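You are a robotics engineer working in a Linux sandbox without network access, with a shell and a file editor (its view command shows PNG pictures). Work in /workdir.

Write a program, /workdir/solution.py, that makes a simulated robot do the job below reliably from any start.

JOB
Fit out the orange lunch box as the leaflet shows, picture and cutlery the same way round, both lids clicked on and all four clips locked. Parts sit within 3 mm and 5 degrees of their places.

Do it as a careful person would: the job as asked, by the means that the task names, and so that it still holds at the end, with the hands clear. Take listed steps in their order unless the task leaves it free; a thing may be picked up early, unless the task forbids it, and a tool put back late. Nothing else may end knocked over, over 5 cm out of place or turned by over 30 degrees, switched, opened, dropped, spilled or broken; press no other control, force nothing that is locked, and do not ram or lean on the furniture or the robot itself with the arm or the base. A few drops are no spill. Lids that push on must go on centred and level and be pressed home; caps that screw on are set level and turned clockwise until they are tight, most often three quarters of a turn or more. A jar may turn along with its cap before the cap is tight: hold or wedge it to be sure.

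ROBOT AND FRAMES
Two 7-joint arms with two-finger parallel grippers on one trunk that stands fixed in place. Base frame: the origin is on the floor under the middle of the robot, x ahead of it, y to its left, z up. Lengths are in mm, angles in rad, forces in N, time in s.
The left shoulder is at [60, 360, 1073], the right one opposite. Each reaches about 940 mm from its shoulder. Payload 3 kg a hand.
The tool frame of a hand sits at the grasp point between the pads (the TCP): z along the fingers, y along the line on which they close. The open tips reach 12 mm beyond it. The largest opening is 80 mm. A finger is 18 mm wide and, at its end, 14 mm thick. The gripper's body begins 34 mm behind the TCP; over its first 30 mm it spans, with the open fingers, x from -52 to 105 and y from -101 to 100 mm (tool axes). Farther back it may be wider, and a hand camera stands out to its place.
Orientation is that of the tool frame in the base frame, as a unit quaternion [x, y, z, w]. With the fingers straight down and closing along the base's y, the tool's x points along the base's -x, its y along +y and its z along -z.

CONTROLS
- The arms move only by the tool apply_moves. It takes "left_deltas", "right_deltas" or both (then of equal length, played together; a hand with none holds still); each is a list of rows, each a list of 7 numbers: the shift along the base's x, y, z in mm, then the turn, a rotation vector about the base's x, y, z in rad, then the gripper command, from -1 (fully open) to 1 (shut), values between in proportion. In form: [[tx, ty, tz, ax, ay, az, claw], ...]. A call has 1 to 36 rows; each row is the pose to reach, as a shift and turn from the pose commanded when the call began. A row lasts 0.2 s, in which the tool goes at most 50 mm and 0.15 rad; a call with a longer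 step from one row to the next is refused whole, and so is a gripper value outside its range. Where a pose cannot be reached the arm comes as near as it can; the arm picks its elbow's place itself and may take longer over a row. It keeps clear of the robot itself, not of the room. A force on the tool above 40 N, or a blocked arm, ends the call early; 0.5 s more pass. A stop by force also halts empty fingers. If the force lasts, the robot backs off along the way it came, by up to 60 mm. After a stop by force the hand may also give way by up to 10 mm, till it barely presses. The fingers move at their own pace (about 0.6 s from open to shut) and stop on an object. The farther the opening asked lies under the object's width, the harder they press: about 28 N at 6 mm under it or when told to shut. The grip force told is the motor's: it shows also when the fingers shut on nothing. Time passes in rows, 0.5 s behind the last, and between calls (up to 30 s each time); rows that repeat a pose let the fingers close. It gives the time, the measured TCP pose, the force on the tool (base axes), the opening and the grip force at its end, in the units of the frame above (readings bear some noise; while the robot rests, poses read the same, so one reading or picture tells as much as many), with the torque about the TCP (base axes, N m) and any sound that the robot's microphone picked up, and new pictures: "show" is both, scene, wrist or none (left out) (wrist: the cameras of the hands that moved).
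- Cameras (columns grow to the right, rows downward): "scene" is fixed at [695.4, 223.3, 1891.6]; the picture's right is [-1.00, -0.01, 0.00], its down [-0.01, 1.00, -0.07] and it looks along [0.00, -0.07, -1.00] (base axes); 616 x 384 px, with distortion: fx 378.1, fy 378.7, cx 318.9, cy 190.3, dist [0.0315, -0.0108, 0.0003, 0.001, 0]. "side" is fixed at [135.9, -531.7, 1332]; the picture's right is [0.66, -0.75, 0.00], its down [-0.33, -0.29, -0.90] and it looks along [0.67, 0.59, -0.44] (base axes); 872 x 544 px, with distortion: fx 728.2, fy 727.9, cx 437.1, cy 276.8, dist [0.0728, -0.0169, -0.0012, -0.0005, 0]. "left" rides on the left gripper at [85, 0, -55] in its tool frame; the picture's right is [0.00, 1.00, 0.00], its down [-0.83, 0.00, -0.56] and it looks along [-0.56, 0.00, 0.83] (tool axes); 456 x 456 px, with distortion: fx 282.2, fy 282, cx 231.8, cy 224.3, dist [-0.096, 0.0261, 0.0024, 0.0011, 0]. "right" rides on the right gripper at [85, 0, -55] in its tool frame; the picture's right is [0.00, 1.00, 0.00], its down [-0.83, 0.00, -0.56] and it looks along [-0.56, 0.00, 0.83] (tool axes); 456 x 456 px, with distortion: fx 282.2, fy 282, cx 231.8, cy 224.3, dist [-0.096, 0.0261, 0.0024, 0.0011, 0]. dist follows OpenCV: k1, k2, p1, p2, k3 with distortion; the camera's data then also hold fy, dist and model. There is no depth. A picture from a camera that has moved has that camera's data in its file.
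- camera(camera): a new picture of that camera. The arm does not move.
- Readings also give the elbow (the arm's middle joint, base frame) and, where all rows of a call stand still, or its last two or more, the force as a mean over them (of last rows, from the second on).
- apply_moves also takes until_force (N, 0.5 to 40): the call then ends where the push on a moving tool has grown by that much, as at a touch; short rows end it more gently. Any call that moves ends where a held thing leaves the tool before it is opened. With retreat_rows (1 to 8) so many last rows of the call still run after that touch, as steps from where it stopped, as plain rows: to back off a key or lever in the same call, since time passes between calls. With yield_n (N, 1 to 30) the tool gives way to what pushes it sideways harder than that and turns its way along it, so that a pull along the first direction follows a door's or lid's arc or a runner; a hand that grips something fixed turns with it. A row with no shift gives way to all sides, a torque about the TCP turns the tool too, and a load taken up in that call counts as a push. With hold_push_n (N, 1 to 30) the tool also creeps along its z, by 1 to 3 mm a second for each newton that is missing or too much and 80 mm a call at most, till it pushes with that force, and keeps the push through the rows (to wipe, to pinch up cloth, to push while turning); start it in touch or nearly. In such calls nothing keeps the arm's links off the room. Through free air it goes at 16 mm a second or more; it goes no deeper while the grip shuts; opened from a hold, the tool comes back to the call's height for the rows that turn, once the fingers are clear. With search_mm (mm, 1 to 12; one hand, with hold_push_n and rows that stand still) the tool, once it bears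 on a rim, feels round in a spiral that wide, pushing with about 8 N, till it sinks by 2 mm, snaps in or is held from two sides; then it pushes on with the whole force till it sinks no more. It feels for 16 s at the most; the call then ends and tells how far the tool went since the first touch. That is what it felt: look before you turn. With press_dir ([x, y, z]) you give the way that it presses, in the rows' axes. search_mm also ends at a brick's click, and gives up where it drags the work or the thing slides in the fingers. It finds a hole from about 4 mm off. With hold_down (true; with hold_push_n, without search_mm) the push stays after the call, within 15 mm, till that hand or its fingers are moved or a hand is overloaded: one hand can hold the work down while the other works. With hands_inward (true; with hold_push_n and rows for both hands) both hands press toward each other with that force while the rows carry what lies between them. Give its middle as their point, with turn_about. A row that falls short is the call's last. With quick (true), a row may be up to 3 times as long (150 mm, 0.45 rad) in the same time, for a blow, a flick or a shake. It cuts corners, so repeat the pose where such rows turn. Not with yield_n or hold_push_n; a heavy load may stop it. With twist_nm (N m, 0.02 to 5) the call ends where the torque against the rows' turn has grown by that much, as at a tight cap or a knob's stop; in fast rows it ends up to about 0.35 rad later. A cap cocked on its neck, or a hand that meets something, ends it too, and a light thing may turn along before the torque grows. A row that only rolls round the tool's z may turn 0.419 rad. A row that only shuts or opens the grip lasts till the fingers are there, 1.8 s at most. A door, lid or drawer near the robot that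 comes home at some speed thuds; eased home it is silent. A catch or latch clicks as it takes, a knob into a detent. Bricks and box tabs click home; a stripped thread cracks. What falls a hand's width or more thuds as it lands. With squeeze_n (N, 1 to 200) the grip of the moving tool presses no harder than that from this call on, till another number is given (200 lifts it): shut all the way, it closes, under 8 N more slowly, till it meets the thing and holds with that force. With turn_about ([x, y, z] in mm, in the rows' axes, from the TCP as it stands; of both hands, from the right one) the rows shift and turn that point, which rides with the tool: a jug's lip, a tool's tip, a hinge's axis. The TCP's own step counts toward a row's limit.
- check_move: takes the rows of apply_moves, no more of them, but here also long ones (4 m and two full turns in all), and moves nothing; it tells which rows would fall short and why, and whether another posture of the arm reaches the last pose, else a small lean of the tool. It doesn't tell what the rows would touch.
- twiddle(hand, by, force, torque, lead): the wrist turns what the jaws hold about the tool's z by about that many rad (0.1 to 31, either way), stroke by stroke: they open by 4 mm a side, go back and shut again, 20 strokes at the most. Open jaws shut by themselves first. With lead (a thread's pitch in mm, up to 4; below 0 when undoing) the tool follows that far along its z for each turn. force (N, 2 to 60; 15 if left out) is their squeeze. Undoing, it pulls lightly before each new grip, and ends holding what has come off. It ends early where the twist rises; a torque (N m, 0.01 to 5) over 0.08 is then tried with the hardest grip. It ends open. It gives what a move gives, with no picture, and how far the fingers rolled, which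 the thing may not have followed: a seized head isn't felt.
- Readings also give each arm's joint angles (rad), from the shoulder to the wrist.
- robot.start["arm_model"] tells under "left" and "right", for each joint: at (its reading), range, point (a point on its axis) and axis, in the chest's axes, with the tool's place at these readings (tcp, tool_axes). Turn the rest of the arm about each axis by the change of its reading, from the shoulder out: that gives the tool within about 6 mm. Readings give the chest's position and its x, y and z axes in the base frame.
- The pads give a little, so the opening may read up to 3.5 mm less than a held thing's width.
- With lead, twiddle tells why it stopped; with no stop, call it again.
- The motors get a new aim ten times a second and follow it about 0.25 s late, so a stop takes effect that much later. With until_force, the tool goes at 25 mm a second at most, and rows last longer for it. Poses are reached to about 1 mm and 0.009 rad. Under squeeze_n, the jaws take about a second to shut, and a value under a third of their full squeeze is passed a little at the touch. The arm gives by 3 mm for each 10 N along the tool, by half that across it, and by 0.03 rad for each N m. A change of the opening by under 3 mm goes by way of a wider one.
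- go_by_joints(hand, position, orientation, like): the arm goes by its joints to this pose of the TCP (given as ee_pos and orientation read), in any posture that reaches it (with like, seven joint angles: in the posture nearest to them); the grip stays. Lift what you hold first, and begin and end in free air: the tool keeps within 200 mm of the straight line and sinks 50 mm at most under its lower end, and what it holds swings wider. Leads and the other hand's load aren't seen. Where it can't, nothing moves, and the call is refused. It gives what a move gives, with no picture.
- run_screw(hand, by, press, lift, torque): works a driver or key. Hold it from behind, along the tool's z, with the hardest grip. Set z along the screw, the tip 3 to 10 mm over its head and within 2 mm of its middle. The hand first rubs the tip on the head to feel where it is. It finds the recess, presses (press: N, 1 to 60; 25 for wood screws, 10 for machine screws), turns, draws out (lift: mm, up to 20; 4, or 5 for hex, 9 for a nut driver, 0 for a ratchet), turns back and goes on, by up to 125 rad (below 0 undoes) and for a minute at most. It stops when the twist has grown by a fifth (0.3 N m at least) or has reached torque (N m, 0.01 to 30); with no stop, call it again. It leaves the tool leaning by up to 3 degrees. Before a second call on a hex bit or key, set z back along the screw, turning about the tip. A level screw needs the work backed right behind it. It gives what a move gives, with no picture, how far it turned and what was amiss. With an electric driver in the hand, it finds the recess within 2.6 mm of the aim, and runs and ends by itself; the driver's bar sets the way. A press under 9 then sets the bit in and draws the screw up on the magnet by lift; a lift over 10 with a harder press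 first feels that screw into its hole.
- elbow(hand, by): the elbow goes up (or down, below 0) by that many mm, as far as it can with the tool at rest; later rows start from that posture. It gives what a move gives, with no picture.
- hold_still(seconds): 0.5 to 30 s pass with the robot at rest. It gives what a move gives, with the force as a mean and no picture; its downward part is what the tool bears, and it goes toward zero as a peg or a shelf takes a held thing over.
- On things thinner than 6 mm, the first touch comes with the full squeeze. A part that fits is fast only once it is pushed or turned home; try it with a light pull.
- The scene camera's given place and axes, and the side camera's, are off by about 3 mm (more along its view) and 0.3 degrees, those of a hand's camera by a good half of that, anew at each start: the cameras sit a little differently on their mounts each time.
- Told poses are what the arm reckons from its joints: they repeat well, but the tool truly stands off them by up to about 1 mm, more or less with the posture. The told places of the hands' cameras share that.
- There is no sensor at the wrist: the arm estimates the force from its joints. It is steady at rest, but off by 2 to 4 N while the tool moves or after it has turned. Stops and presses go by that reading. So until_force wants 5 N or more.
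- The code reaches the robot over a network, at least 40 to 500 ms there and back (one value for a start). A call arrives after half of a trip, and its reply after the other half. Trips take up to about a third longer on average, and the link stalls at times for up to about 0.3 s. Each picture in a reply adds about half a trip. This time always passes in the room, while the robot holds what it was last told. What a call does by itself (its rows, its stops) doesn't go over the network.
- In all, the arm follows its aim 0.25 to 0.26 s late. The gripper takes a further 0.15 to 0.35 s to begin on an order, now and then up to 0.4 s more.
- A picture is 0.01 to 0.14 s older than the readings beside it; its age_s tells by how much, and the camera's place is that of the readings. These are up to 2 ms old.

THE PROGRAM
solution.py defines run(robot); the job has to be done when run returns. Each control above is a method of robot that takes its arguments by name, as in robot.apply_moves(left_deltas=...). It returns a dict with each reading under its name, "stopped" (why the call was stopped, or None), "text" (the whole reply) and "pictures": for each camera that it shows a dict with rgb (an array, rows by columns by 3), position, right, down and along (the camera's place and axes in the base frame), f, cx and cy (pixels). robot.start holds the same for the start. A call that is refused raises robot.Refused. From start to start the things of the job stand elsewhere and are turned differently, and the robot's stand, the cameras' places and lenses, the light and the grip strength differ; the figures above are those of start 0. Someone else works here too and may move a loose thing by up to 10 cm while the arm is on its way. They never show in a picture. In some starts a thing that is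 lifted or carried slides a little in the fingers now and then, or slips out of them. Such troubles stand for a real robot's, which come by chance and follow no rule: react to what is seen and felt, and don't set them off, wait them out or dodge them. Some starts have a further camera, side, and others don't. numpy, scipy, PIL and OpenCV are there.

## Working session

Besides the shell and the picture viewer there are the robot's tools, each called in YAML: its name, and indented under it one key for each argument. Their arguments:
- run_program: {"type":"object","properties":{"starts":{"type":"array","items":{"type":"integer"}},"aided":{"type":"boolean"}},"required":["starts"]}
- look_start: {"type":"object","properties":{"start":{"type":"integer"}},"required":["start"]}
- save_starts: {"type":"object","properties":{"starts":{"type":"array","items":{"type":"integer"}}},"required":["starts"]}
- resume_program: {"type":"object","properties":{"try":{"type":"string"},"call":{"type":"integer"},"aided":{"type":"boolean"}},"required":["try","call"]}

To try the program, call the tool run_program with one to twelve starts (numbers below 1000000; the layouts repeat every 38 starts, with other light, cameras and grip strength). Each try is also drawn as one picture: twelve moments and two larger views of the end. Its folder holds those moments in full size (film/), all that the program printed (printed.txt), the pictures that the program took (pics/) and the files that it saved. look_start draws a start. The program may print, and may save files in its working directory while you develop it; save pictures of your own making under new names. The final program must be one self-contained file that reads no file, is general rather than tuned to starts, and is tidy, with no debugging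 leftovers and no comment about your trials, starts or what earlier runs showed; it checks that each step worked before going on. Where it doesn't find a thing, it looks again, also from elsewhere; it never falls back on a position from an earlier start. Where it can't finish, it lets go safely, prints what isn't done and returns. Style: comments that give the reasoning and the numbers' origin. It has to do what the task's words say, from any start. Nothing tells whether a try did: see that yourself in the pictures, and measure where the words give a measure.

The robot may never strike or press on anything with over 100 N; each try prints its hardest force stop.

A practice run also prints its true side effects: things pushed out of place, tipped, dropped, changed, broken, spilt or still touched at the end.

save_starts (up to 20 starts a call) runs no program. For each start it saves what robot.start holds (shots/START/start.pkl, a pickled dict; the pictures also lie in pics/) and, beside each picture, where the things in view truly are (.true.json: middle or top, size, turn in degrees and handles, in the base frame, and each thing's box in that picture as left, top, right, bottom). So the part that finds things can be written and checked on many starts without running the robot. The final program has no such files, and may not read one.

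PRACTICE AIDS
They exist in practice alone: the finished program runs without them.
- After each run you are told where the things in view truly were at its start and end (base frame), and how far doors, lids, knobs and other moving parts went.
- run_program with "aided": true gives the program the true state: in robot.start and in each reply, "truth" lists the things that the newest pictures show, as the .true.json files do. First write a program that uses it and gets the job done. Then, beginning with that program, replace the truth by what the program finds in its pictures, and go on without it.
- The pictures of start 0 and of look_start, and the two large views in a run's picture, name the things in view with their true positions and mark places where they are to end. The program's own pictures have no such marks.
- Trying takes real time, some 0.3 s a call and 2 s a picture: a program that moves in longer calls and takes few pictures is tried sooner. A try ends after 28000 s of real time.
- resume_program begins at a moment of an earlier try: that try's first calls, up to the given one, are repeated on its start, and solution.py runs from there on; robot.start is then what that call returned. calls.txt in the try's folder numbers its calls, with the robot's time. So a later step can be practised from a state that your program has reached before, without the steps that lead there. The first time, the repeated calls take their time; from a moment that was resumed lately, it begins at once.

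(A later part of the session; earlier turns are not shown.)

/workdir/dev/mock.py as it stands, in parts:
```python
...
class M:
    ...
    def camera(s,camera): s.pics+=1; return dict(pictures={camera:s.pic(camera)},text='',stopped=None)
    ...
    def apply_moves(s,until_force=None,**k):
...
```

run_program:
  starts: [156,151,127,128,129,130]
  aided: true

```text
start 156: the program ran to its end; ended at 508 s after 299 calls; force stops 0; side effects: none; picture: runs/055_start156/film.png
truly, at the start (base frame, mm): lunch box divider middle [780.0, -25.0, 791.0], turned -90.0 degrees; pickle tub middle [832.0, -109.0, 785.0], turned -103.0 degrees; small spoon middle [747.0, -150.0, 784.0], turned -90.0 degrees; small fork middle [705.0, -150.0, 783.0], turned -90.0 degrees; pickle tub lid middle [785.0, -266.0, 772.0], turned -35.0 degrees; balloon lunch box lid middle [775.0, 385.0, 799.0], turned -90.0 degrees; purple lunch box left end clip middle [795.0, -480.0, 932.0], turned to -0.0 degrees (shut 0.0, open 110.0); purple lunch box near side clip middle [735.0, -584.0, 932.0], turned to -0.0 degrees (shut 0.0, open 110.0); purple lunch box lid middle [800.0, -580.0, 941.0], turned -87.0 degrees; purple lunch box middle [800.0, -580.0, 915.0], turned -87.0 degrees; orange lunch box near side clip middle [700.0, 385.0, 805.0], turned to 110.0 degrees (shut 0.0, open 110.0); orange lunch box right end clip middle [775.0, 271.0, 805.0], turned to 110.0 degrees (shut 0.0, open 110.0); orange lunch box middle [785.0, 135.0, 794.0], turned -90.0 degrees; lunch box work board middle [765.0, 135.0, 779.0], turned -90.0 degrees; orange lunch box far side clip middle [850.0, 385.0, 805.0], turned to 110.0 degrees (shut 0.0, open 110.0)
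truly, at the end (base frame, mm): lunch box divider middle [785.0, 117.0, 794.0], turned -90.0 degrees; pickle tub middle [784.0, 81.0, 788.0], turned 92.0 degrees; small spoon middle [802.0, 170.0, 792.0], turned -90.0 degrees; small fork middle [763.0, 171.0, 791.0], turned -90.0 degrees; pickle tub lid middle [784.0, 81.0, 807.0], turned -88.0 degrees; balloon lunch box lid middle [784.0, 135.0, 820.0], turned -90.0 degrees; purple lunch box left end clip middle [795.0, -480.0, 932.0], turned to -0.0 degrees (shut 0.0, open 110.0); purple lunch box lid middle [800.0, -580.0, 941.0], turned -87.0 degrees; purple lunch box middle [800.0, -580.0, 915.0], turned -87.0 degrees
truly, parts that move: purple lunch box left end clip turns from 0 (shut) to 110 (open) degrees: -0 at the start, -0 to -0 on the way, -0 at the end; purple lunch box near side clip turns from 0 (shut) to 110 (open) degrees: -0 at the start, -0 to -0 on the way, -0 at the end; orange lunch box near side clip turns from 0 (shut) to 110 (open) degrees: 110 at the start, 0.2 to 110 on the way, 0.3 at the end; orange lunch box right end clip turns from 0 (shut) to 110 (open) degrees: 110 at the start, 0.2 to 110 on the way, 0.2 at the end; orange lunch box far side clip turns from 0 (shut) to 110 (open) degrees: 110 at the start, 0.2 to 110 on the way, 0.3 at the end; orange lunch box left end clip turns from 0 (shut) to 110 (open) degrees: 110 at the start, 0.2 to 110 on the way, 0.2 at the end; pink lunch box near side clip turns from 0 (shut) to 110 (open) degrees: -0 at the start, -0 to -0 on the way, -0 at the end; right bench cupboard door turns from 0 (shut) to 108 (open) degrees: 0 at the start, 0 to 0 on the way, 0 at the end
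The lunch box is fitted out and locked.

start 151: the program ran to its end; ended at 548 s after 328 calls; force stops 0; side effects: none; picture: runs/055_start151/film.png
truly, at the start (base frame, mm): lunch box divider middle [780.0, -25.0, 791.0], turned -90.0 degrees; pickle tub middle [893.0, -204.0, 781.0], turned -171.0 degrees; small spoon middle [747.0, -150.0, 784.0], turned -90.0 degrees; small fork middle [705.0, -150.0, 783.0], turned -90.0 degrees; pickle tub lid middle [803.0, -241.0, 775.0], turned -177.0 degrees; balloon lunch box lid middle [775.0, 385.0, 799.0], turned -90.0 degrees; orange lunch box middle [785.0, 135.0, 794.0], turned -90.0 degrees; orange lunch box right end clip middle [775.0, 271.0, 805.0], turned to 110.0 degrees (shut 0.0, open 110.0); lunch box work board middle [765.0, 135.0, 779.0], turned -90.0 degrees; orange lunch box near side clip middle [700.0, 385.0, 805.0], turned to 110.0 degrees (shut 0.0, open 110.0); purple lunch box left end clip middle [795.0, -480.0, 932.0], turned to -0.0 degrees (shut 0.0, open 110.0); purple lunch box near side clip middle [735.0, -584.0, 932.0], turned to -0.0 degrees (shut 0.0, open 110.0); orange lunch box far side clip middle [850.0, 385.0, 805.0], turned to 110.0 degrees (shut 0.0, open 110.0); lunch box leaflet middle [979.0, 149.0, 893.0], turned -90.0 degrees; purple lunch box lid middle [800.0, -580.0, 941.0], turned -87.0 degrees; purple lunch box middle [800.0, -580.0, 915.0], turned -87.0 degrees
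truly, at the end (base frame, mm): lunch box divider middle [787.0, 113.0, 794.0], turned -90.0 degrees; pickle tub middle [786.0, 78.0, 788.0], turned -89.0 degrees; small spoon middle [805.0, 167.0, 792.0], turned -89.0 degrees; small fork middle [765.0, 169.0, 791.0], turned -89.0 degrees; pickle tub lid middle [786.0, 78.0, 807.0], turned 91.0 degrees; balloon lunch box lid middle [785.0, 132.0, 820.0], turned -90.0 degrees; purple lunch box near side clip middle [735.0, -584.0, 932.0], turned to -0.0 degrees (shut 0.0, open 110.0); purple lunch box left end clip middle [795.0, -480.0, 932.0], turned to -0.0 degrees (shut 0.0, open 110.0); purple lunch box lid middle [800.0, -580.0, 941.0], turned -87.0 degrees; purple lunch box middle [800.0, -580.0, 915.0], turned -87.0 degrees
truly, parts that move: orange lunch box right end clip turns from 0 (shut) to 110 (open) degrees: 110 at the start, 0.4 to 110 on the way, 0.4 at the end; orange lunch box near side clip turns from 0 (shut) to 110 (open) degrees: 110 at the start, -0 to 110 on the way, 0 at the end; purple lunch box left end clip turns from 0 (shut) to 110 (open) degrees: -0 at the start, -0 to -0 on the way, -0 at the end; purple lunch box near side clip turns from 0 (shut) to 110 (open) degrees: -0 at the start, -0 to -0 on the way, -0 at the end; orange lunch box far side clip turns from 0 (shut) to 110 (open) degrees: 110 at the start, 62.8 to 110 on the way, 62.8 at the end; orange lunch box left end clip turns from 0 (shut) to 110 (open) degrees: 110 at the start, 0.2 to 110 on the way, 0.3 at the end; pink lunch box near side clip turns from 0 (shut) to 110 (open) degrees: -0 at the start, -0 to -0 on the way, -0 at the end; right bench cupboard door turns from 0 (shut) to 108 (open) degrees: 0 at the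 start, 0 to 0 on the way, 0 at the end
The lunch box is fitted out and locked.

start 127: the program ran to its end; ended at 400 s after 255 calls; force stops 0; side effects: none; picture: runs/055_start127/film.png
truly, at the start (base frame, mm): lunch box divider middle [730.0, 25.0, 791.0], turned -90.0 degrees; pickle tub middle [867.0, -101.0, 776.0], turned 49.0 degrees; small spoon middle [697.0, -100.0, 784.0], turned -90.0 degrees; small fork middle [655.0, -100.0, 783.0], turned -90.0 degrees; pickle tub lid middle [749.0, -208.0, 773.0], turned 132.0 degrees; balloon lunch box lid middle [725.0, 435.0, 799.0], turned -90.0 degrees; purple lunch box left end clip middle [745.0, -430.0, 932.0], turned to -0.0 degrees (shut 0.0, open 110.0); purple lunch box near side clip middle [685.0, -534.0, 932.0], turned to -0.0 degrees (shut 0.0, open 110.0); orange lunch box right end clip middle [725.0, 321.0, 805.0], turned to 110.0 degrees (shut 0.0, open 110.0); orange lunch box middle [735.0, 185.0, 794.0], turned -90.0 degrees; purple lunch box lid middle [750.0, -530.0, 941.0], turned -87.0 degrees; lunch box work board middle [715.0, 185.0, 779.0], turned -90.0 degrees; orange lunch box near side clip middle [650.0, 435.0, 805.0], turned to 110.0 degrees (shut 0.0, open 110.0); purple lunch box middle [750.0, -530.0, 915.0], turned -87.0 degrees; orange lunch box far side clip middle [800.0, 435.0, 805.0], turned to 110.0 degrees (shut 0.0, open 110.0)
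truly, at the end (base frame, mm): lunch box divider middle [735.0, 167.0, 794.0], turned -91.0 degrees; pickle tub middle [734.0, 130.0, 788.0], turned 90.0 degrees; small spoon middle [756.0, 221.0, 792.0], turned -91.0 degrees; small fork middle [717.0, 222.0, 791.0], turned -91.0 degrees; pickle tub lid middle [734.0, 130.0, 807.0], turned 90.0 degrees; balloon lunch box lid middle [736.0, 185.0, 820.0], turned -91.0 degrees; purple lunch box near side clip middle [685.0, -534.0, 932.0], turned to -0.0 degrees (shut 0.0, open 110.0); purple lunch box left end clip middle [745.0, -430.0, 932.0], turned to -0.0 degrees (shut 0.0, open 110.0); purple lunch box lid middle [750.0, -530.0, 941.0], turned -87.0 degrees; purple lunch box middle [750.0, -530.0, 915.0], turned -87.0 degrees; orange lunch box left end clip middle [737.0, 289.0, 812.0], turned to 0.2 degrees (shut 0.0, open 110.0); orange lunch box near side clip middle [671.0, 185.0, 811.0], turned to 0.3 degrees (shut 0.0, open 110.0)
truly, parts that move: purple lunch box left end clip turns from 0 (shut) to 110 (open) degrees: -0 at the start, -0 to -0 on the way, -0 at the end; purple lunch box near side clip turns from 0 (shut) to 110 (open) degrees: -0 at the start, -0 to -0 on the way, -0 at the end; orange lunch box right end clip turns from 0 (shut) to 110 (open) degrees: 110 at the start, 0.2 to 110 on the way, 0.2 at the end; orange lunch box near side clip turns from 0 (shut) to 110 (open) degrees: 110 at the start, 0.3 to 110 on the way, 0.3 at the end; orange lunch box far side clip turns from 0 (shut) to 110 (open) degrees: 110 at the start, 0.2 to 110 on the way, 0.3 at the end; pink lunch box right end clip turns from 0 (shut) to 110 (open) degrees: -0 at the start, -0 to -0 on the way, -0 at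 the end; right bench cupboard door turns from 0 (shut) to 108 (open) degrees: 0 at the start, 0 to 0 on the way, 0 at the end; orange lunch box left end clip turns from 0 (shut) to 110 (open) degrees: 110 at the start, 0.2 to 110 on the way, 0.2 at the end
The lunch box is fitted out and locked.

start 128: the program ran to its end; ended at 395 s after 221 calls; force stops 0; side effects: none; picture: runs/055_start128/film.png
truly, at the start (base frame, mm): lunch box divider middle [680.0, -75.0, 791.0], turned -90.0 degrees; pickle tub middle [716.0, -182.0, 785.0], turned 100.0 degrees; small spoon middle [647.0, -200.0, 784.0], turned -90.0 degrees; small fork middle [605.0, -200.0, 783.0], turned -90.0 degrees; pickle tub lid middle [674.0, -303.0, 773.0], turned 67.0 degrees; balloon lunch box lid middle [675.0, 335.0, 799.0], turned -90.0 degrees; purple lunch box left end clip middle [695.0, -530.0, 932.0], turned to -0.0 degrees (shut 0.0, open 110.0); purple lunch box near side clip middle [636.0, -633.0, 932.0], turned to -0.0 degrees (shut 0.0, open 110.0); purple lunch box lid middle [700.0, -630.0, 941.0], turned -87.0 degrees; orange lunch box middle [685.0, 85.0, 794.0], turned -90.0 degrees; purple lunch box middle [700.0, -630.0, 915.0], turned -87.0 degrees; lunch box work board middle [665.0, 85.0, 779.0], turned -90.0 degrees; orange lunch box right end clip middle [675.0, 222.0, 805.0], turned to 110.0 degrees (shut 0.0, open 110.0); orange lunch box near side clip middle [600.0, 335.0, 805.0], turned to 110.0 degrees (shut 0.0, open 110.0)
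truly, at the end (base frame, mm): lunch box divider middle [687.0, 67.0, 794.0], turned -90.0 degrees; pickle tub middle [685.0, 32.0, 788.0], turned 90.0 degrees; small spoon middle [705.0, 120.0, 792.0], turned -90.0 degrees; small fork middle [665.0, 120.0, 791.0], turned -90.0 degrees; pickle tub lid middle [685.0, 32.0, 807.0], turned 90.0 degrees; balloon lunch box lid middle [685.0, 84.0, 820.0], turned -90.0 degrees; purple lunch box near side clip middle [636.0, -633.0, 932.0], turned to -0.0 degrees (shut 0.0, open 110.0); purple lunch box left end clip middle [695.0, -530.0, 932.0], turned to -0.0 degrees (shut 0.0, open 110.0); purple lunch box lid middle [700.0, -630.0, 941.0], turned -87.0 degrees; purple lunch box middle [700.0, -630.0, 915.0], turned -87.0 degrees; orange lunch box left end clip middle [685.0, 189.0, 812.0], turned to 0.2 degrees (shut 0.0, open 110.0)
truly, parts that move: purple lunch box left end clip turns from 0 (shut) to 110 (open) degrees: -0 at the start, -0 to -0 on the way, -0 at the end; purple lunch box near side clip turns from 0 (shut) to 110 (open) degrees: -0 at the start, -0 to -0 on the way, -0 at the end; orange lunch box right end clip turns from 0 (shut) to 110 (open) degrees: 110 at the start, 0.2 to 110 on the way, 0.2 at the end; orange lunch box near side clip turns from 0 (shut) to 110 (open) degrees: 110 at the start, 0.2 to 110 on the way, 0.3 at the end; orange lunch box far side clip turns from 0 (shut) to 110 (open) degrees: 110 at the start, 0.2 to 110 on the way, 0.3 at the end; right bench cupboard door turns from 0 (shut) to 108 (open) degrees: 0 at the start, 0 to 0 on the way, 0 at the end; orange lunch box left end clip turns from 0 (shut) to 110 (open) degrees: 110 at the start, 0.2 to 110 on the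 way, 0.2 at the end
The lunch box is fitted out and locked.

start 129: the program ran to its end; ended at 397 s after 262 calls; force stops 0; side effects: none; picture: runs/055_start129/film.png
truly, at the start (base frame, mm): lunch box divider middle [780.0, 25.0, 791.0], turned -90.0 degrees; pickle tub middle [821.0, -50.0, 785.0], turned -90.0 degrees; small spoon middle [747.0, -100.0, 784.0], turned -90.0 degrees; small fork middle [705.0, -100.0, 783.0], turned -90.0 degrees; pickle tub lid middle [842.0, -152.0, 775.0], turned -100.0 degrees; balloon lunch box lid middle [775.0, 435.0, 799.0], turned -90.0 degrees; purple lunch box left end clip middle [795.0, -430.0, 932.0], turned to -0.0 degrees (shut 0.0, open 110.0); purple lunch box near side clip middle [736.0, -533.0, 932.0], turned to -0.0 degrees (shut 0.0, open 110.0); orange lunch box middle [785.0, 185.0, 794.0], turned -90.0 degrees; orange lunch box right end clip middle [775.0, 322.0, 805.0], turned to 110.0 degrees (shut 0.0, open 110.0); lunch box work board middle [765.0, 185.0, 779.0], turned -90.0 degrees; orange lunch box near side clip middle [700.0, 435.0, 805.0], turned to 110.0 degrees (shut 0.0, open 110.0); purple lunch box lid middle [800.0, -530.0, 941.0], turned -87.0 degrees; purple lunch box middle [800.0, -530.0, 915.0], turned -87.0 degrees
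truly, at the end (base frame, mm): lunch box divider middle [783.0, 168.0, 794.0], turned -89.0 degrees; pickle tub middle [783.0, 134.0, 788.0], turned 89.0 degrees; small spoon middle [804.0, 224.0, 792.0], turned -90.0 degrees; small fork middle [764.0, 225.0, 791.0], turned -90.0 degrees; pickle tub lid middle [784.0, 134.0, 807.0], turned -90.0 degrees; balloon lunch box lid middle [784.0, 186.0, 820.0], turned -90.0 degrees; purple lunch box near side clip middle [736.0, -533.0, 932.0], turned to -0.0 degrees (shut 0.0, open 110.0); purple lunch box left end clip middle [795.0, -430.0, 932.0], turned to -0.0 degrees (shut 0.0, open 110.0); purple lunch box lid middle [800.0, -530.0, 941.0], turned -87.0 degrees; purple lunch box middle [800.0, -530.0, 915.0], turned -87.0 degrees
truly, parts that move: purple lunch box left end clip turns from 0 (shut) to 110 (open) degrees: -0 at the start, -0 to -0 on the way, -0 at the end; purple lunch box near side clip turns from 0 (shut) to 110 (open) degrees: -0 at the start, -0 to -0 on the way, -0 at the end; orange lunch box right end clip turns from 0 (shut) to 110 (open) degrees: 110 at the start, 0.2 to 110 on the way, 0.2 at the end; orange lunch box near side clip turns from 0 (shut) to 110 (open) degrees: 110 at the start, 0.2 to 110 on the way, 0.4 at the end; orange lunch box far side clip turns from 0 (shut) to 110 (open) degrees: 110 at the start, 0.1 to 110 on the way, 0.3 at the end; orange lunch box left end clip turns from 0 (shut) to 110 (open) degrees: 110 at the start, 0.2 to 110 on the way, 0.2 at the end; pink lunch box near side clip turns from 0 (shut) to 110 (open) degrees: -0 at the start, -0 to -0 on the way, -0 at the end; right bench cupboard door turns from 0 (shut) to 108 (open) degrees: 0 at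 the start, 0 to 0 on the way, 0 at the end
The lunch box is fitted out and locked.

start 130: the program ran to its end; ended at 419 s after 267 calls; force stops 0; side effects: none; picture: runs/055_start130/film.png
truly, at the start (base frame, mm): lunch box divider middle [680.0, -25.0, 791.0], turned -90.0 degrees; pickle tub middle [721.0, -100.0, 785.0], turned -90.0 degrees; small spoon middle [647.0, -150.0, 784.0], turned -90.0 degrees; small fork middle [605.0, -150.0, 783.0], turned -90.0 degrees; pickle tub lid middle [701.0, -250.0, 774.0], turned -4.0 degrees; balloon lunch box lid middle [675.0, 385.0, 799.0], turned -90.0 degrees; orange lunch box right end clip middle [675.0, 272.0, 805.0], turned to 110.0 degrees (shut 0.0, open 110.0); orange lunch box middle [685.0, 135.0, 794.0], turned -90.0 degrees; lunch box work board middle [665.0, 135.0, 779.0], turned -90.0 degrees; orange lunch box near side clip middle [600.0, 385.0, 805.0], turned to 110.0 degrees (shut 0.0, open 110.0); lunch box leaflet middle [879.0, 149.0, 893.0], turned -90.0 degrees; orange lunch box far side clip middle [750.0, 385.0, 805.0], turned to 110.0 degrees (shut 0.0, open 110.0); purple lunch box left end clip middle [695.0, -480.0, 932.0], turned to -0.0 degrees (shut 0.0, open 110.0); orange lunch box left end clip middle [675.0, 498.0, 805.0], turned to 110.0 degrees (shut 0.0, open 110.0); purple lunch box near side clip middle [636.0, -583.0, 932.0], turned to -0.0 degrees (shut 0.0, open 110.0)
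truly, at the end (base frame, mm): lunch box divider middle [684.0, 119.0, 794.0], turned -91.0 degrees; pickle tub middle [684.0, 82.0, 788.0], turned -91.0 degrees; small spoon middle [707.0, 173.0, 792.0], turned -92.0 degrees; small fork middle [666.0, 172.0, 791.0], turned -92.0 degrees; pickle tub lid middle [684.0, 82.0, 807.0], turned -91.0 degrees; balloon lunch box lid middle [686.0, 136.0, 820.0], turned -92.0 degrees; purple lunch box near side clip middle [636.0, -583.0, 932.0], turned to -0.0 degrees (shut 0.0, open 110.0); purple lunch box left end clip middle [695.0, -480.0, 932.0], turned to -0.0 degrees (shut 0.0, open 110.0); purple lunch box lid middle [700.0, -580.0, 941.0], turned -87.0 degrees; purple lunch box middle [700.0, -580.0, 915.0], turned -87.0 degrees; purple lunch box far side clip middle [764.0, -577.0, 932.0], turned to -0.0 degrees (shut 0.0, open 110.0); orange lunch box left end clip middle [689.0, 241.0, 812.0], turned to 0.2 degrees (shut 0.0, open 110.0); orange lunch box near side clip middle [620.0, 138.0, 811.0], turned to 0.3 degrees (shut 0.0, open 110.0)
truly, parts that move: orange lunch box right end clip turns from 0 (shut) to 110 (open) degrees: 110 at the start, 0.2 to 110 on the way, 0.2 at the end; orange lunch box near side clip turns from 0 (shut) to 110 (open) degrees: 110 at the start, 0.1 to 110 on the way, 0.3 at the end; orange lunch box far side clip turns from 0 (shut) to 110 (open) degrees: 110 at the start, 0.2 to 110 on the way, 0.3 at the end; purple lunch box left end clip turns from 0 (shut) to 110 (open) degrees: -0 at the start, -0 to -0 on the way, -0 at the end; orange lunch box left end clip turns from 0 (shut) to 110 (open) degrees: 110 at the start, 0.2 to 110 on the way, 0.2 at the end; purple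 lunch box near side clip turns from 0 (shut) to 110 (open) degrees: -0 at the start, -0 to -0 on the way, -0 at the end; purple lunch box far side clip turns from 0 (shut) to 110 (open) degrees: -0 at the start, -0 to -0 on the way, -0 at the end; pink lunch box near side clip turns from 0 (shut) to 110 (open) degrees: -0 at the start, -0 to -0 on the way, -0 at the end
The lunch box is fitted out and locked.
```

```bash
cd /workdir/dev && ./lg 055_start151 | awk '/^STEP near clip/{on=1} on' | grep -vE "LOOK|measure" | cut -c1-150 | head -34; for r in 156 127 128 129 130; do ./ev 055_start$r | tail -1 | cut -c1-260; done; grep -h "^CLIP" ../runs/0[345]*/log.txt | sort | uniq -c
```

```text
STEP near clip
 tips room 8.7
 452.3 l [-80.6 -1.1 86.2] e-10 yaw 0.3 [0 -0.1] err [-0.3 0.3 0.2] F -1.6 -1.4 -4.1 w 0.0 32.8
 456.5 l [-80.2 -1. 49.2] e-10 yaw 0.3 [0 -0.1] err [0.1 0.4 0.2] F 0.5 -1.6 -0.4 w 0.0 34.0
 458.2 l [-84.5 -1.3 90.8] e-10 yaw 0.3 [0 -0.1] err [-0.2 0.1 -0.2] F -0.4 0.2 -0.9 w 0.0 33.0
CLIP near clip []
 459.6 l [-0.3 -1.2 160.1] e-7 yaw -0.2 [0.1 -0.] err [-0.2 -0.4 0.1] F -0.2 -1.2 0.2 w 80.1 0.0
INSPECT box lid 0.0 mm 0.0 deg [0 0 0 0 0 0.]
STEP far clip
 tips room 5.0
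 461.6 l [68.3 14.7 84.1] e-9 yaw 0.3 [0 -13.8] err [-0.1 0.5 -0.4] F 0.2 0.1 0.7 w 0.0 22.0
 464.7 l [78.9 14.7 66.6] e-9 yaw 0.3 [0 -14.7] err [1.6 0.4 18.] F -0.3 0.2 2.0 w 0.0 21.4 TOUCH12
 466.5 l [71.4 14.5 106.6] e-9 yaw 0.3 [0 -14.8] err [-0.8 -0.2 -0.6] F -0.9 -1.0 -0.4 w 0.0 21.4 heard: click
CLIP far clip ['click']
 467.9 l [0.3 -1.7 160.4] e-6 yaw 0.3 [0 0.2] err [0.1 -0.4 0.4] F -1.8 -0.5 -1.0 w 80.1 0.1
INSPECT box lid 0.0 mm 0.0 deg [0 0 0 0 0 -0.]
STEP right clip
 tips room 7.0
 470.6 l [-16.7 -125.4 86.2] e-4 yaw 0.5 [0.2 -1.9] err [0.5 -0.3 0.2] F -0.7 -0.2 0.2 w 0.0 33.6
 474.5 l [-15.5 -124.7 48.9] e-3 yaw 0.5 [0.2 -1.9] err [0.4 0.4 -0.1] F 0.2 -1.9 -0.7 w 0.0 33.5 heard: click
 476.3 l [-16.9 -128.3 91.2] e-3 yaw 0.5 [0.2 -1.9] err [0.4 0.8 0.2] F 1.0 -0.7 -2.6 w 0.0 33.5
CLIP right clip ['click']
 477.9 l [-1.4 -0.4 159.8] e-5 yaw -0.1 [-0.3 0.] err [-0.2 -0.1 -0.2] F 0.1 -0.8 -3.5 w 80.1 0.1
INSPECT box lid 0.0 mm 0.0 deg [0 0 0 0 0 -0.]
STEP left clip
 tips room 7.1
 480.5 l [-0.9 124.3 86.3] e-9 yaw 0.2 [-0.2 -0.] err [0.5 0.1 0.3] F 0.8 -0.3 -1.5 w 0.0 33.9
 484.4 l [-0.9 124.7 49.6] e-9 yaw 0.3 [-0.2 -0.] err [0.5 0.5 0.6] F -0.2 0.2 -0.2 w 0.0 33.5
 486.2 l [-1.4 128.2 90.9] e-9 yaw 0.2 [-0.2 -0.] err [0.1 0 -0.1] F 0.2 -0.6 -1.8 w 0.0 32.8
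CLIP left clip []
 487.8 l [-0.1 0.8 160.1] e-5 yaw 0.1 [0.1 -0.1] err [0.6 1.3 0.1] F 0.4 0.5 0.0 w 80.1 0.0
INSPECT box lid 0.0 mm 0.0 deg [0 0 0 0 0 -0.]
STEP near clip
 tips room 8.7
STEP box lid;put -0.7;press 0.6 ['snap'] near ['click'] far ['click'] right ['click'] left ['click'];
STEP box lid;put 0.4;press 0.5 ['snap'] near far ['click', 'click'] right ['click'] left ['click'];
STEP box lid;put -1.0;press 0.7 ['snap'] near ['click'] far ['click'] right ['click'] left ['click'];
STEP box lid;put 0.8;press 1.0 near ['click'] far ['click'] right ['click'] left ['click'];
STEP box lid;put 0.6;press 1.0 ['snap'] near ['click'] far ['click'] right ['click'] left ['click'];
      4 CLIP far clip ['click', 'click']
     34 CLIP far clip ['click']
      2 CLIP far clip []
     39 CLIP left clip ['click']
      3 CLIP left clip []
     22 CLIP near clip ['click']
     13 CLIP near clip ['pop', 'click', 'snap']
      7 CLIP near clip []
      1 CLIP right clip ['click', 'click', 'click']
      1 CLIP right clip ['click', 'click']
     38 CLIP right clip ['click']
```

```bash
cd /workdir/dev && ./ev 055_start151 | tail -1 | cut -c1-300; for d in $(grep -l "CLIP left clip \[\]\|CLIP far clip \[\]" ../runs/0[345]*/log.txt); do echo $d; grep "^CLIP" $d | cut -c6- | tr '\n' ';'; echo; done; ./lg 055_start151 | awk '/^STEP left clip/{n++} n==2' | grep -vE "LOOK|measure" | cut -c1-150 | head -14; grep -h -B2 "^CLIP" ../runs/0[345]*/log.txt | grep -c "stopped in row"
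```

```text
STEP box lid;put -0.5;press 0.7 ['snap'] near far ['click'] right ['click'] left near ['pop', 'click', 'snap'] left left;
../runs/045_start107/log.txt
near clip [];far clip [];right clip ['click', 'click', 'click'];left clip ['click'];
../runs/045_start109/log.txt
near clip ['click'];far clip [];right clip ['click', 'click'];left clip ['click'];
../runs/055_start151/log.txt
near clip [];far clip ['click'];right clip ['click'];left clip [];near clip ['pop', 'click', 'snap'];left clip [];left clip [];
STEP left clip
 tips room 7.1
 504.2 l [-0.4 124.9 85.7] e-10 yaw 0.3 [0.1 0.] err [0.6 0.5 -0.3] F -0.4 -0.4 -1.1 w 0.0 33.2
 508.1 l [-0.7 124.1 49.] e-11 yaw 0.3 [0.1 0.] err [0.3 -0.3 0.] F 0.9 0.8 1.1 w 0.0 33.1
 509.3 l [-0.7 124.1 49.2] e-11 yaw 0.3 [0.1 0.] err [0.3 0.2 0.2] F 0.1 0.0 -0.1 w 0.0 32.9
 510.5 l [-0.6 122.9 49.2] e-10 yaw 0.3 [0.1 0.] err [0.4 -0.5 0.2] F -0.3 0.4 0.9 w 0.0 33.5
 511.6 l [-0.7 122.9 48.9] e-10 yaw 0.3 [0.1 0.] err [0.3 0 -0.1] F 0.2 0.5 0.0 w 0.0 33.5
 512.8 l [-1.1 122.5 49.] e-11 yaw 0.3 [0.1 0.] err [-0.1 0.1 0.] F -0.3 0.9 0.2 w 0.0 32.9
 514.0 l [-0.5 121.8 49.] e-11 yaw 0.3 [0.1 0.] err [0.5 -0.1 0.] F -0.6 1.0 0.0 w 0.0 33.5
 515.1 l [-1.3 121.5 48.7] e-11 yaw 0.3 [0.1 0.] err [-0.3 0.1 -0.3] F 0.2 1.1 -0.2 w 0.0 32.8
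 516.3 l [-1.3 121.4 48.7] e-11 yaw 0.3 [0.1 0.] err [-0.3 0.5 -0.3] F -0.5 1.1 0.0 w 0.0 33.0
 517.5 l [-0.7 120.6 48.7] e-11 yaw 0.3 [0.1 0.] err [0.3 0.2 -0.3] F 0.4 0.8 -0.4 w 0.0 33.7
 519.2 l [-1.2 124.1 90.7] e-10 yaw 0.3 [0.1 0.] err [-0.2 -0.3 -0.3] F 0.9 -0.3 -1.6 w 0.0 33.5
CLIP left clip []
1
```

```bash
cd /workdir/dev && ./lg 055_start151 | grep -E "heard|^STEP.*(clip|lid)" | sed -E 's/^ ([0-9.]+) . (\[[^]]*\]).*heard/\1 \2 heard/' | tail -18; ls ../runs/055_start151/pics | tail -9 | tr '\n' ' '; python3 - <<'EOF'
import cv2,glob,numpy as np
F=sorted(glob.glob('/workdir/runs/055_start151/pics/*left.png'))[-8:]
I=[cv2.imread(f)[20:300,40:420] for f in F]
cv2.imwrite('/workdir/dev/m.png',np.vstack([np.hstack(I[:4]),np.hstack(I[4:])]))
EOF
```

```text
STEP tub lid
233.3 [-0.7 -53.8 68.2] heard: snap
STEP box lid
443.8 [1.4 0.7 68.7] heard: snap TOUCH16
STEP near clip
STEP far clip
466.5 [71.4 14.5 106.6] heard: click
STEP right clip
474.5 [-15.5 -124.7 48.9] heard: click
STEP left clip
STEP near clip
498.8 [-78.1 0.7 48.9] heard: pop, click
500.6 [-82. 0.6 90.5] heard: snap
STEP left clip
STEP left clip
327_left.png 332_left.json 332_left.png 342_left.json 342_left.png 356_left.json 356_left.png 369_left.json 369_left.png 
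```

View /workdir/dev/m.png

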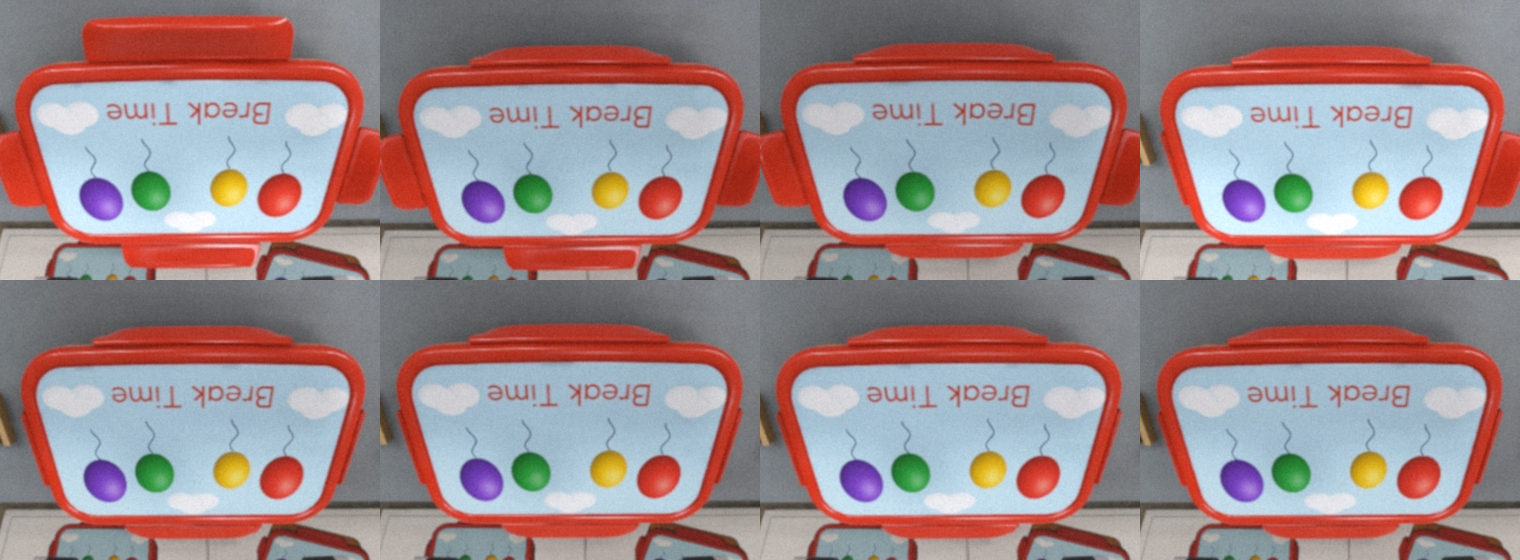

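```bash
cd /workdir/dev && awk '$2>478 && $2<492' ../runs/055_start151/calls.txt | cut -c1-110; cat > ../solution.py <<'EOF'
import numpy as np,re
def run(robot):
    def say(r): print(r.get('t'), r.get('left_ee_pos'), re.findall('heard.*',r['text']))
    say(robot.start)
    r=robot.camera(camera='left'); print(r['text'][:300], list(r))
    say(robot.apply_moves(left_deltas=[[0,0,-z,0,0,0,1] for z in list(range(3,34,3))+[34,35,36,37]],until_force=15))
    say(robot.hold_still(seconds=2))
    say(robot.apply_moves(left_deltas=[[0,4,z,0,0,0,1] for z in (0,12,24,36,42)]))
    say(robot.hold_still(seconds=2))
    say(robot.apply_moves(left_deltas=[[0,-y,0,0,0,0,1] for y in (20,45)]))
    say(robot.apply_moves(left_deltas=[[0,0,-z,0,0,0,1] for z in range(2,32,1)],until_force=15))
    say(robot.apply_moves(left_deltas=[[0,0,z,0,0,0,1] for z in (5,10,20)]))
EOF
```

```text
284 478.1 s camera
285 480.5 s apply_moves
286 484.4 s apply_moves
287 486.2 s apply_moves
288 487.8 s apply_moves
289 488.0 s camera
290 490.2 s apply_moves
```

resume_program:
  try: "055_start151"
  call: 285
  aided: true

```text
start 151: the program ran to its end; ended at 502 s after 8 calls; force stops 0; side effects: none; picture: runs/056_start151/film.png
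truly, at the start (base frame, mm): lunch box divider middle [780.0, -25.0, 791.0], turned -90.0 degrees; pickle tub middle [893.0, -204.0, 781.0], turned -171.0 degrees; small spoon middle [747.0, -150.0, 784.0], turned -90.0 degrees; small fork middle [705.0, -150.0, 783.0], turned -90.0 degrees; pickle tub lid middle [803.0, -241.0, 775.0], turned -177.0 degrees; balloon lunch box lid middle [775.0, 385.0, 799.0], turned -90.0 degrees; orange lunch box middle [785.0, 135.0, 794.0], turned -90.0 degrees; orange lunch box right end clip middle [775.0, 271.0, 805.0], turned to 110.0 degrees (shut 0.0, open 110.0); lunch box work board middle [765.0, 135.0, 779.0], turned -90.0 degrees; orange lunch box near side clip middle [700.0, 385.0, 805.0], turned to 110.0 degrees (shut 0.0, open 110.0); purple lunch box left end clip middle [795.0, -480.0, 932.0], turned to -0.0 degrees (shut 0.0, open 110.0); purple lunch box near side clip middle [735.0, -584.0, 932.0], turned to -0.0 degrees (shut 0.0, open 110.0); orange lunch box far side clip middle [850.0, 385.0, 805.0], turned to 110.0 degrees (shut 0.0, open 110.0); lunch box leaflet middle [979.0, 149.0, 893.0], turned -90.0 degrees; purple lunch box lid middle [800.0, -580.0, 941.0], turned -87.0 degrees; purple lunch box middle [800.0, -580.0, 915.0], turned -87.0 degrees
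truly, at the end (base frame, mm): lunch box divider middle [787.0, 117.0, 794.0], turned -90.0 degrees; pickle tub middle [786.0, 81.0, 788.0], turned -89.0 degrees; small spoon middle [805.0, 171.0, 792.0], turned -90.0 degrees; small fork middle [765.0, 173.0, 791.0], turned -90.0 degrees; pickle tub lid middle [786.0, 81.0, 807.0], turned 91.0 degrees; balloon lunch box lid middle [785.0, 135.0, 820.0], turned -90.0 degrees; orange lunch box left end clip middle [785.0, 239.0, 812.0], turned to 0.2 degrees (shut 0.0, open 110.0); lunch box work board middle [765.0, 135.0, 779.0], turned -90.0 degrees; orange lunch box middle [785.0, 135.0, 794.0], turned -90.0 degrees; orange lunch box near side clip middle [720.0, 135.0, 811.0], turned to 0.1 degrees (shut 0.0, open 110.0); orange lunch box far side clip middle [860.0, 135.0, 818.0], turned to 62.8 degrees (shut 0.0, open 110.0); orange lunch box right end clip middle [785.0, 30.0, 812.0], turned to 0.5 degrees (shut 0.0, open 110.0); lunch box leaflet middle [979.0, 149.0, 893.0], turned -90.0 degrees; polythene scrap middle [1037.0, 449.0, 766.0], its own corners [[1000.0, 440.0, 779.0], [1061.0, 427.0, 778.0], [1075.0, 460.0, 762.0], [1007.0, 464.0, 770.0]], 67% lying open; spice cup middle [1122.0, 324.0, 791.0], turned -90.0 degrees; spice cup middle [1122.0, 381.0, 791.0], turned -90.0 degrees
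truly, parts that move: orange lunch box right end clip turns from 0 (shut) to 110 (open) degrees: 110 at the start, 0.5 to 110 on the way, 0.5 at the end; orange lunch box near side clip turns from 0 (shut) to 110 (open) degrees: 110 at the start, 0.1 to 110 on the way, 0.1 at the end; purple lunch box left end clip turns from 0 (shut) to 110 (open) degrees: -0 at the start, -0 to -0 on the way, -0 at the end; purple lunch box near side clip turns from 0 (shut) to 110 (open) degrees: -0 at the start, -0 to -0 on the way, -0 at the end; orange lunch box far side clip turns from 0 (shut) to 110 (open) degrees: 110 at the start, 62.8 to 110 on the way, 62.8 at the end; orange lunch box left end clip turns from 0 (shut) to 110 (open) degrees: 110 at the start, 0.1 to 110 on the way, 0.2 at the end; pink lunch box near side clip turns from 0 (shut) to 110 (open) degrees: -0 at the start, -0 to -0 on the way, -0 at the end; right bench cupboard door turns from 0 (shut) to 108 (open) degrees: 0 at the start, 0 to 0 on the way, 0 at the end
480.5 [783.4, 257.8, 856.2] []
taken ['stopped', 'text', 'taken', 'truth', 'pictures']
484.6 [783.3, 257.6, 819.1] ['heard: click']
487.4 [783.4, 257.6, 819.3] []
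489.2 [783.1, 261.7, 861.2] []
491.9 [783.2, 261.7, 860.9] []
493.2 [783.3, 216.4, 861.1] []
500.2 [783.7, 216.5, 837.8] []
501.5 [783.3, 216.6, 857.0] []
```

```bash
cd /workdir/runs && grep -h "^PRESS" 03[5-9]*/log.txt 0[45]*/log.txt | awk '{k=$2" "$6$7$8; s[k]=s[k]" "$5} END{for(k in s) print k,":",s[k]}' | cut -c1-330; grep -h "^PUT.*lid" 03[5-9]*/log.txt 0[45]*/log.txt | sed 's/\[[-0-9. ]*\] //' | awk '{k=$2" "$6$7$8; s[k]=s[k]" "$5} END{for(k in s) print "PUT",k,":",s[k]}' | cut -c1-330; for f in 03[5-9]*/log.txt 0[45]*/log.txt; do n=$(grep -c "^PRESS.*\[\]" $f); [ $n -gt 1 ] && echo $f $n; done; grep -h -o "heard:.*" 0[345]*/log.txt | sed 's/ stopped.*//' | sort | uniq -c | sort -rn | head -20
```

```text
box [] :  0.6 0.5 0.5 0.7 0.7 0.6 0.5 5.9 5.8 5.7 3.2 3.2 3.3 0.6 0.8 3.3 3.3 3.2 3.2 3.2 2.8 1.0
box ['snap'] :  0.8 0.8 0.6 0.6 0.6 0.6 0.9 0.7 0.8 0.9 0.6 0.7 0.6 0.5 0.9 0.5 0.7 0.4 0.7 0.4 0.6 0.5 0.6 0.7 0.7 0.7 0.6 0.5 0.7 1.0 0.7 0.6
tub [] :  0.2 -6.0 -8.8 -13.5 -6.9 -8.6 -13.3 -6.9 -9.7 -13.2 -6.2 -8.8 -13.2 0.1 -0.1 -0.2 -0.5 0.1 -0.4 0.1 0.1 -0.1 -0.3 0.8 0.1 0.2 0.8 -0.2 0.1 -0.4 -1.0 0.9 0.1 0.3 -0.1 0.0
tub ['snap'] :  0.5 0.4 -0.1 0.1 0.0 -0.1 0.2 0.4 0.2 0.1 0.2 -0.6 0.1 -1.0 0.4 -1.1 0.0 0.1 0.0 -0.5 -1.4 0.1 -0.1 0.2 0.1 0.1 0.0 -0.0 -0.9 0.2 -0.5 0.1 0.3 0.0 0.3 0.2 0.0 0.4 0.1 -0.2 -0.0 0.4 0.1 0.2
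PUT box [] :  -2.0 -1.6 -1.8 -0.6 0.6 -1.1 -1.3 -0.5 0.4 -1.5 -1.3 0.7 0.8 -0.6 -1.8 -1.0 -1.8 -1.8 -1.6 1.1 -0.7 0.1 -0.7 -0.6 -1.2 0.2 -1.8 -0.6 -1.7 -0.7 14.1 13.4 8.6 11.5 -1.4 -0.2 5.2 5.7 5.3 5.4 -1.2 -1.5 -2.0 1.5 -0.7 -0.6 0.1 -2.0 0.4 -1.0 0.8 0.6 -0.5 -0.7
PUT tub [] :  -0.3 -0.4 -0.9 -0.3 -0.6 -0.8 -0.8 -0.8 -0.1 -0.2 -1.4 -0.7 -0.6 -0.5 -1.3 -0.4 -1.3 -0.4 -0.4 -0.6 -0.3 -0.7 -0.9 -0.7 -1.3 -1.0 -0.9 -0.4 3.5 -0.2 -0.1 -1.2 -0.5 -0.5 -0.5 -0.7 -0.6 -0.4 -0.9 0.9 -0.5 -1.0 -0.7 -0.4 -0.2 -0.2 -0.9 0.4 -1.0 -0.3 -0.7 -0.3 -0.8 -0.5 -0.2 0.2 -0.1 -0.3 -0.5 -0.1
035_start55/log.txt 2
035_start57/log.txt 12
037_start60/log.txt 2
042_start69/log.txt 2
045_start107/log.txt 3
047_start122/log.txt 4
047_start124/log.txt 4
053_start121/log.txt 2
053_start122/log.txt 2
053_start123/log.txt 6
    136 heard: click
    127 heard: snap
     14 heard: pop, click
      5 heard: click, click
      1 heard: pop
      1 heard: click, click, click
```

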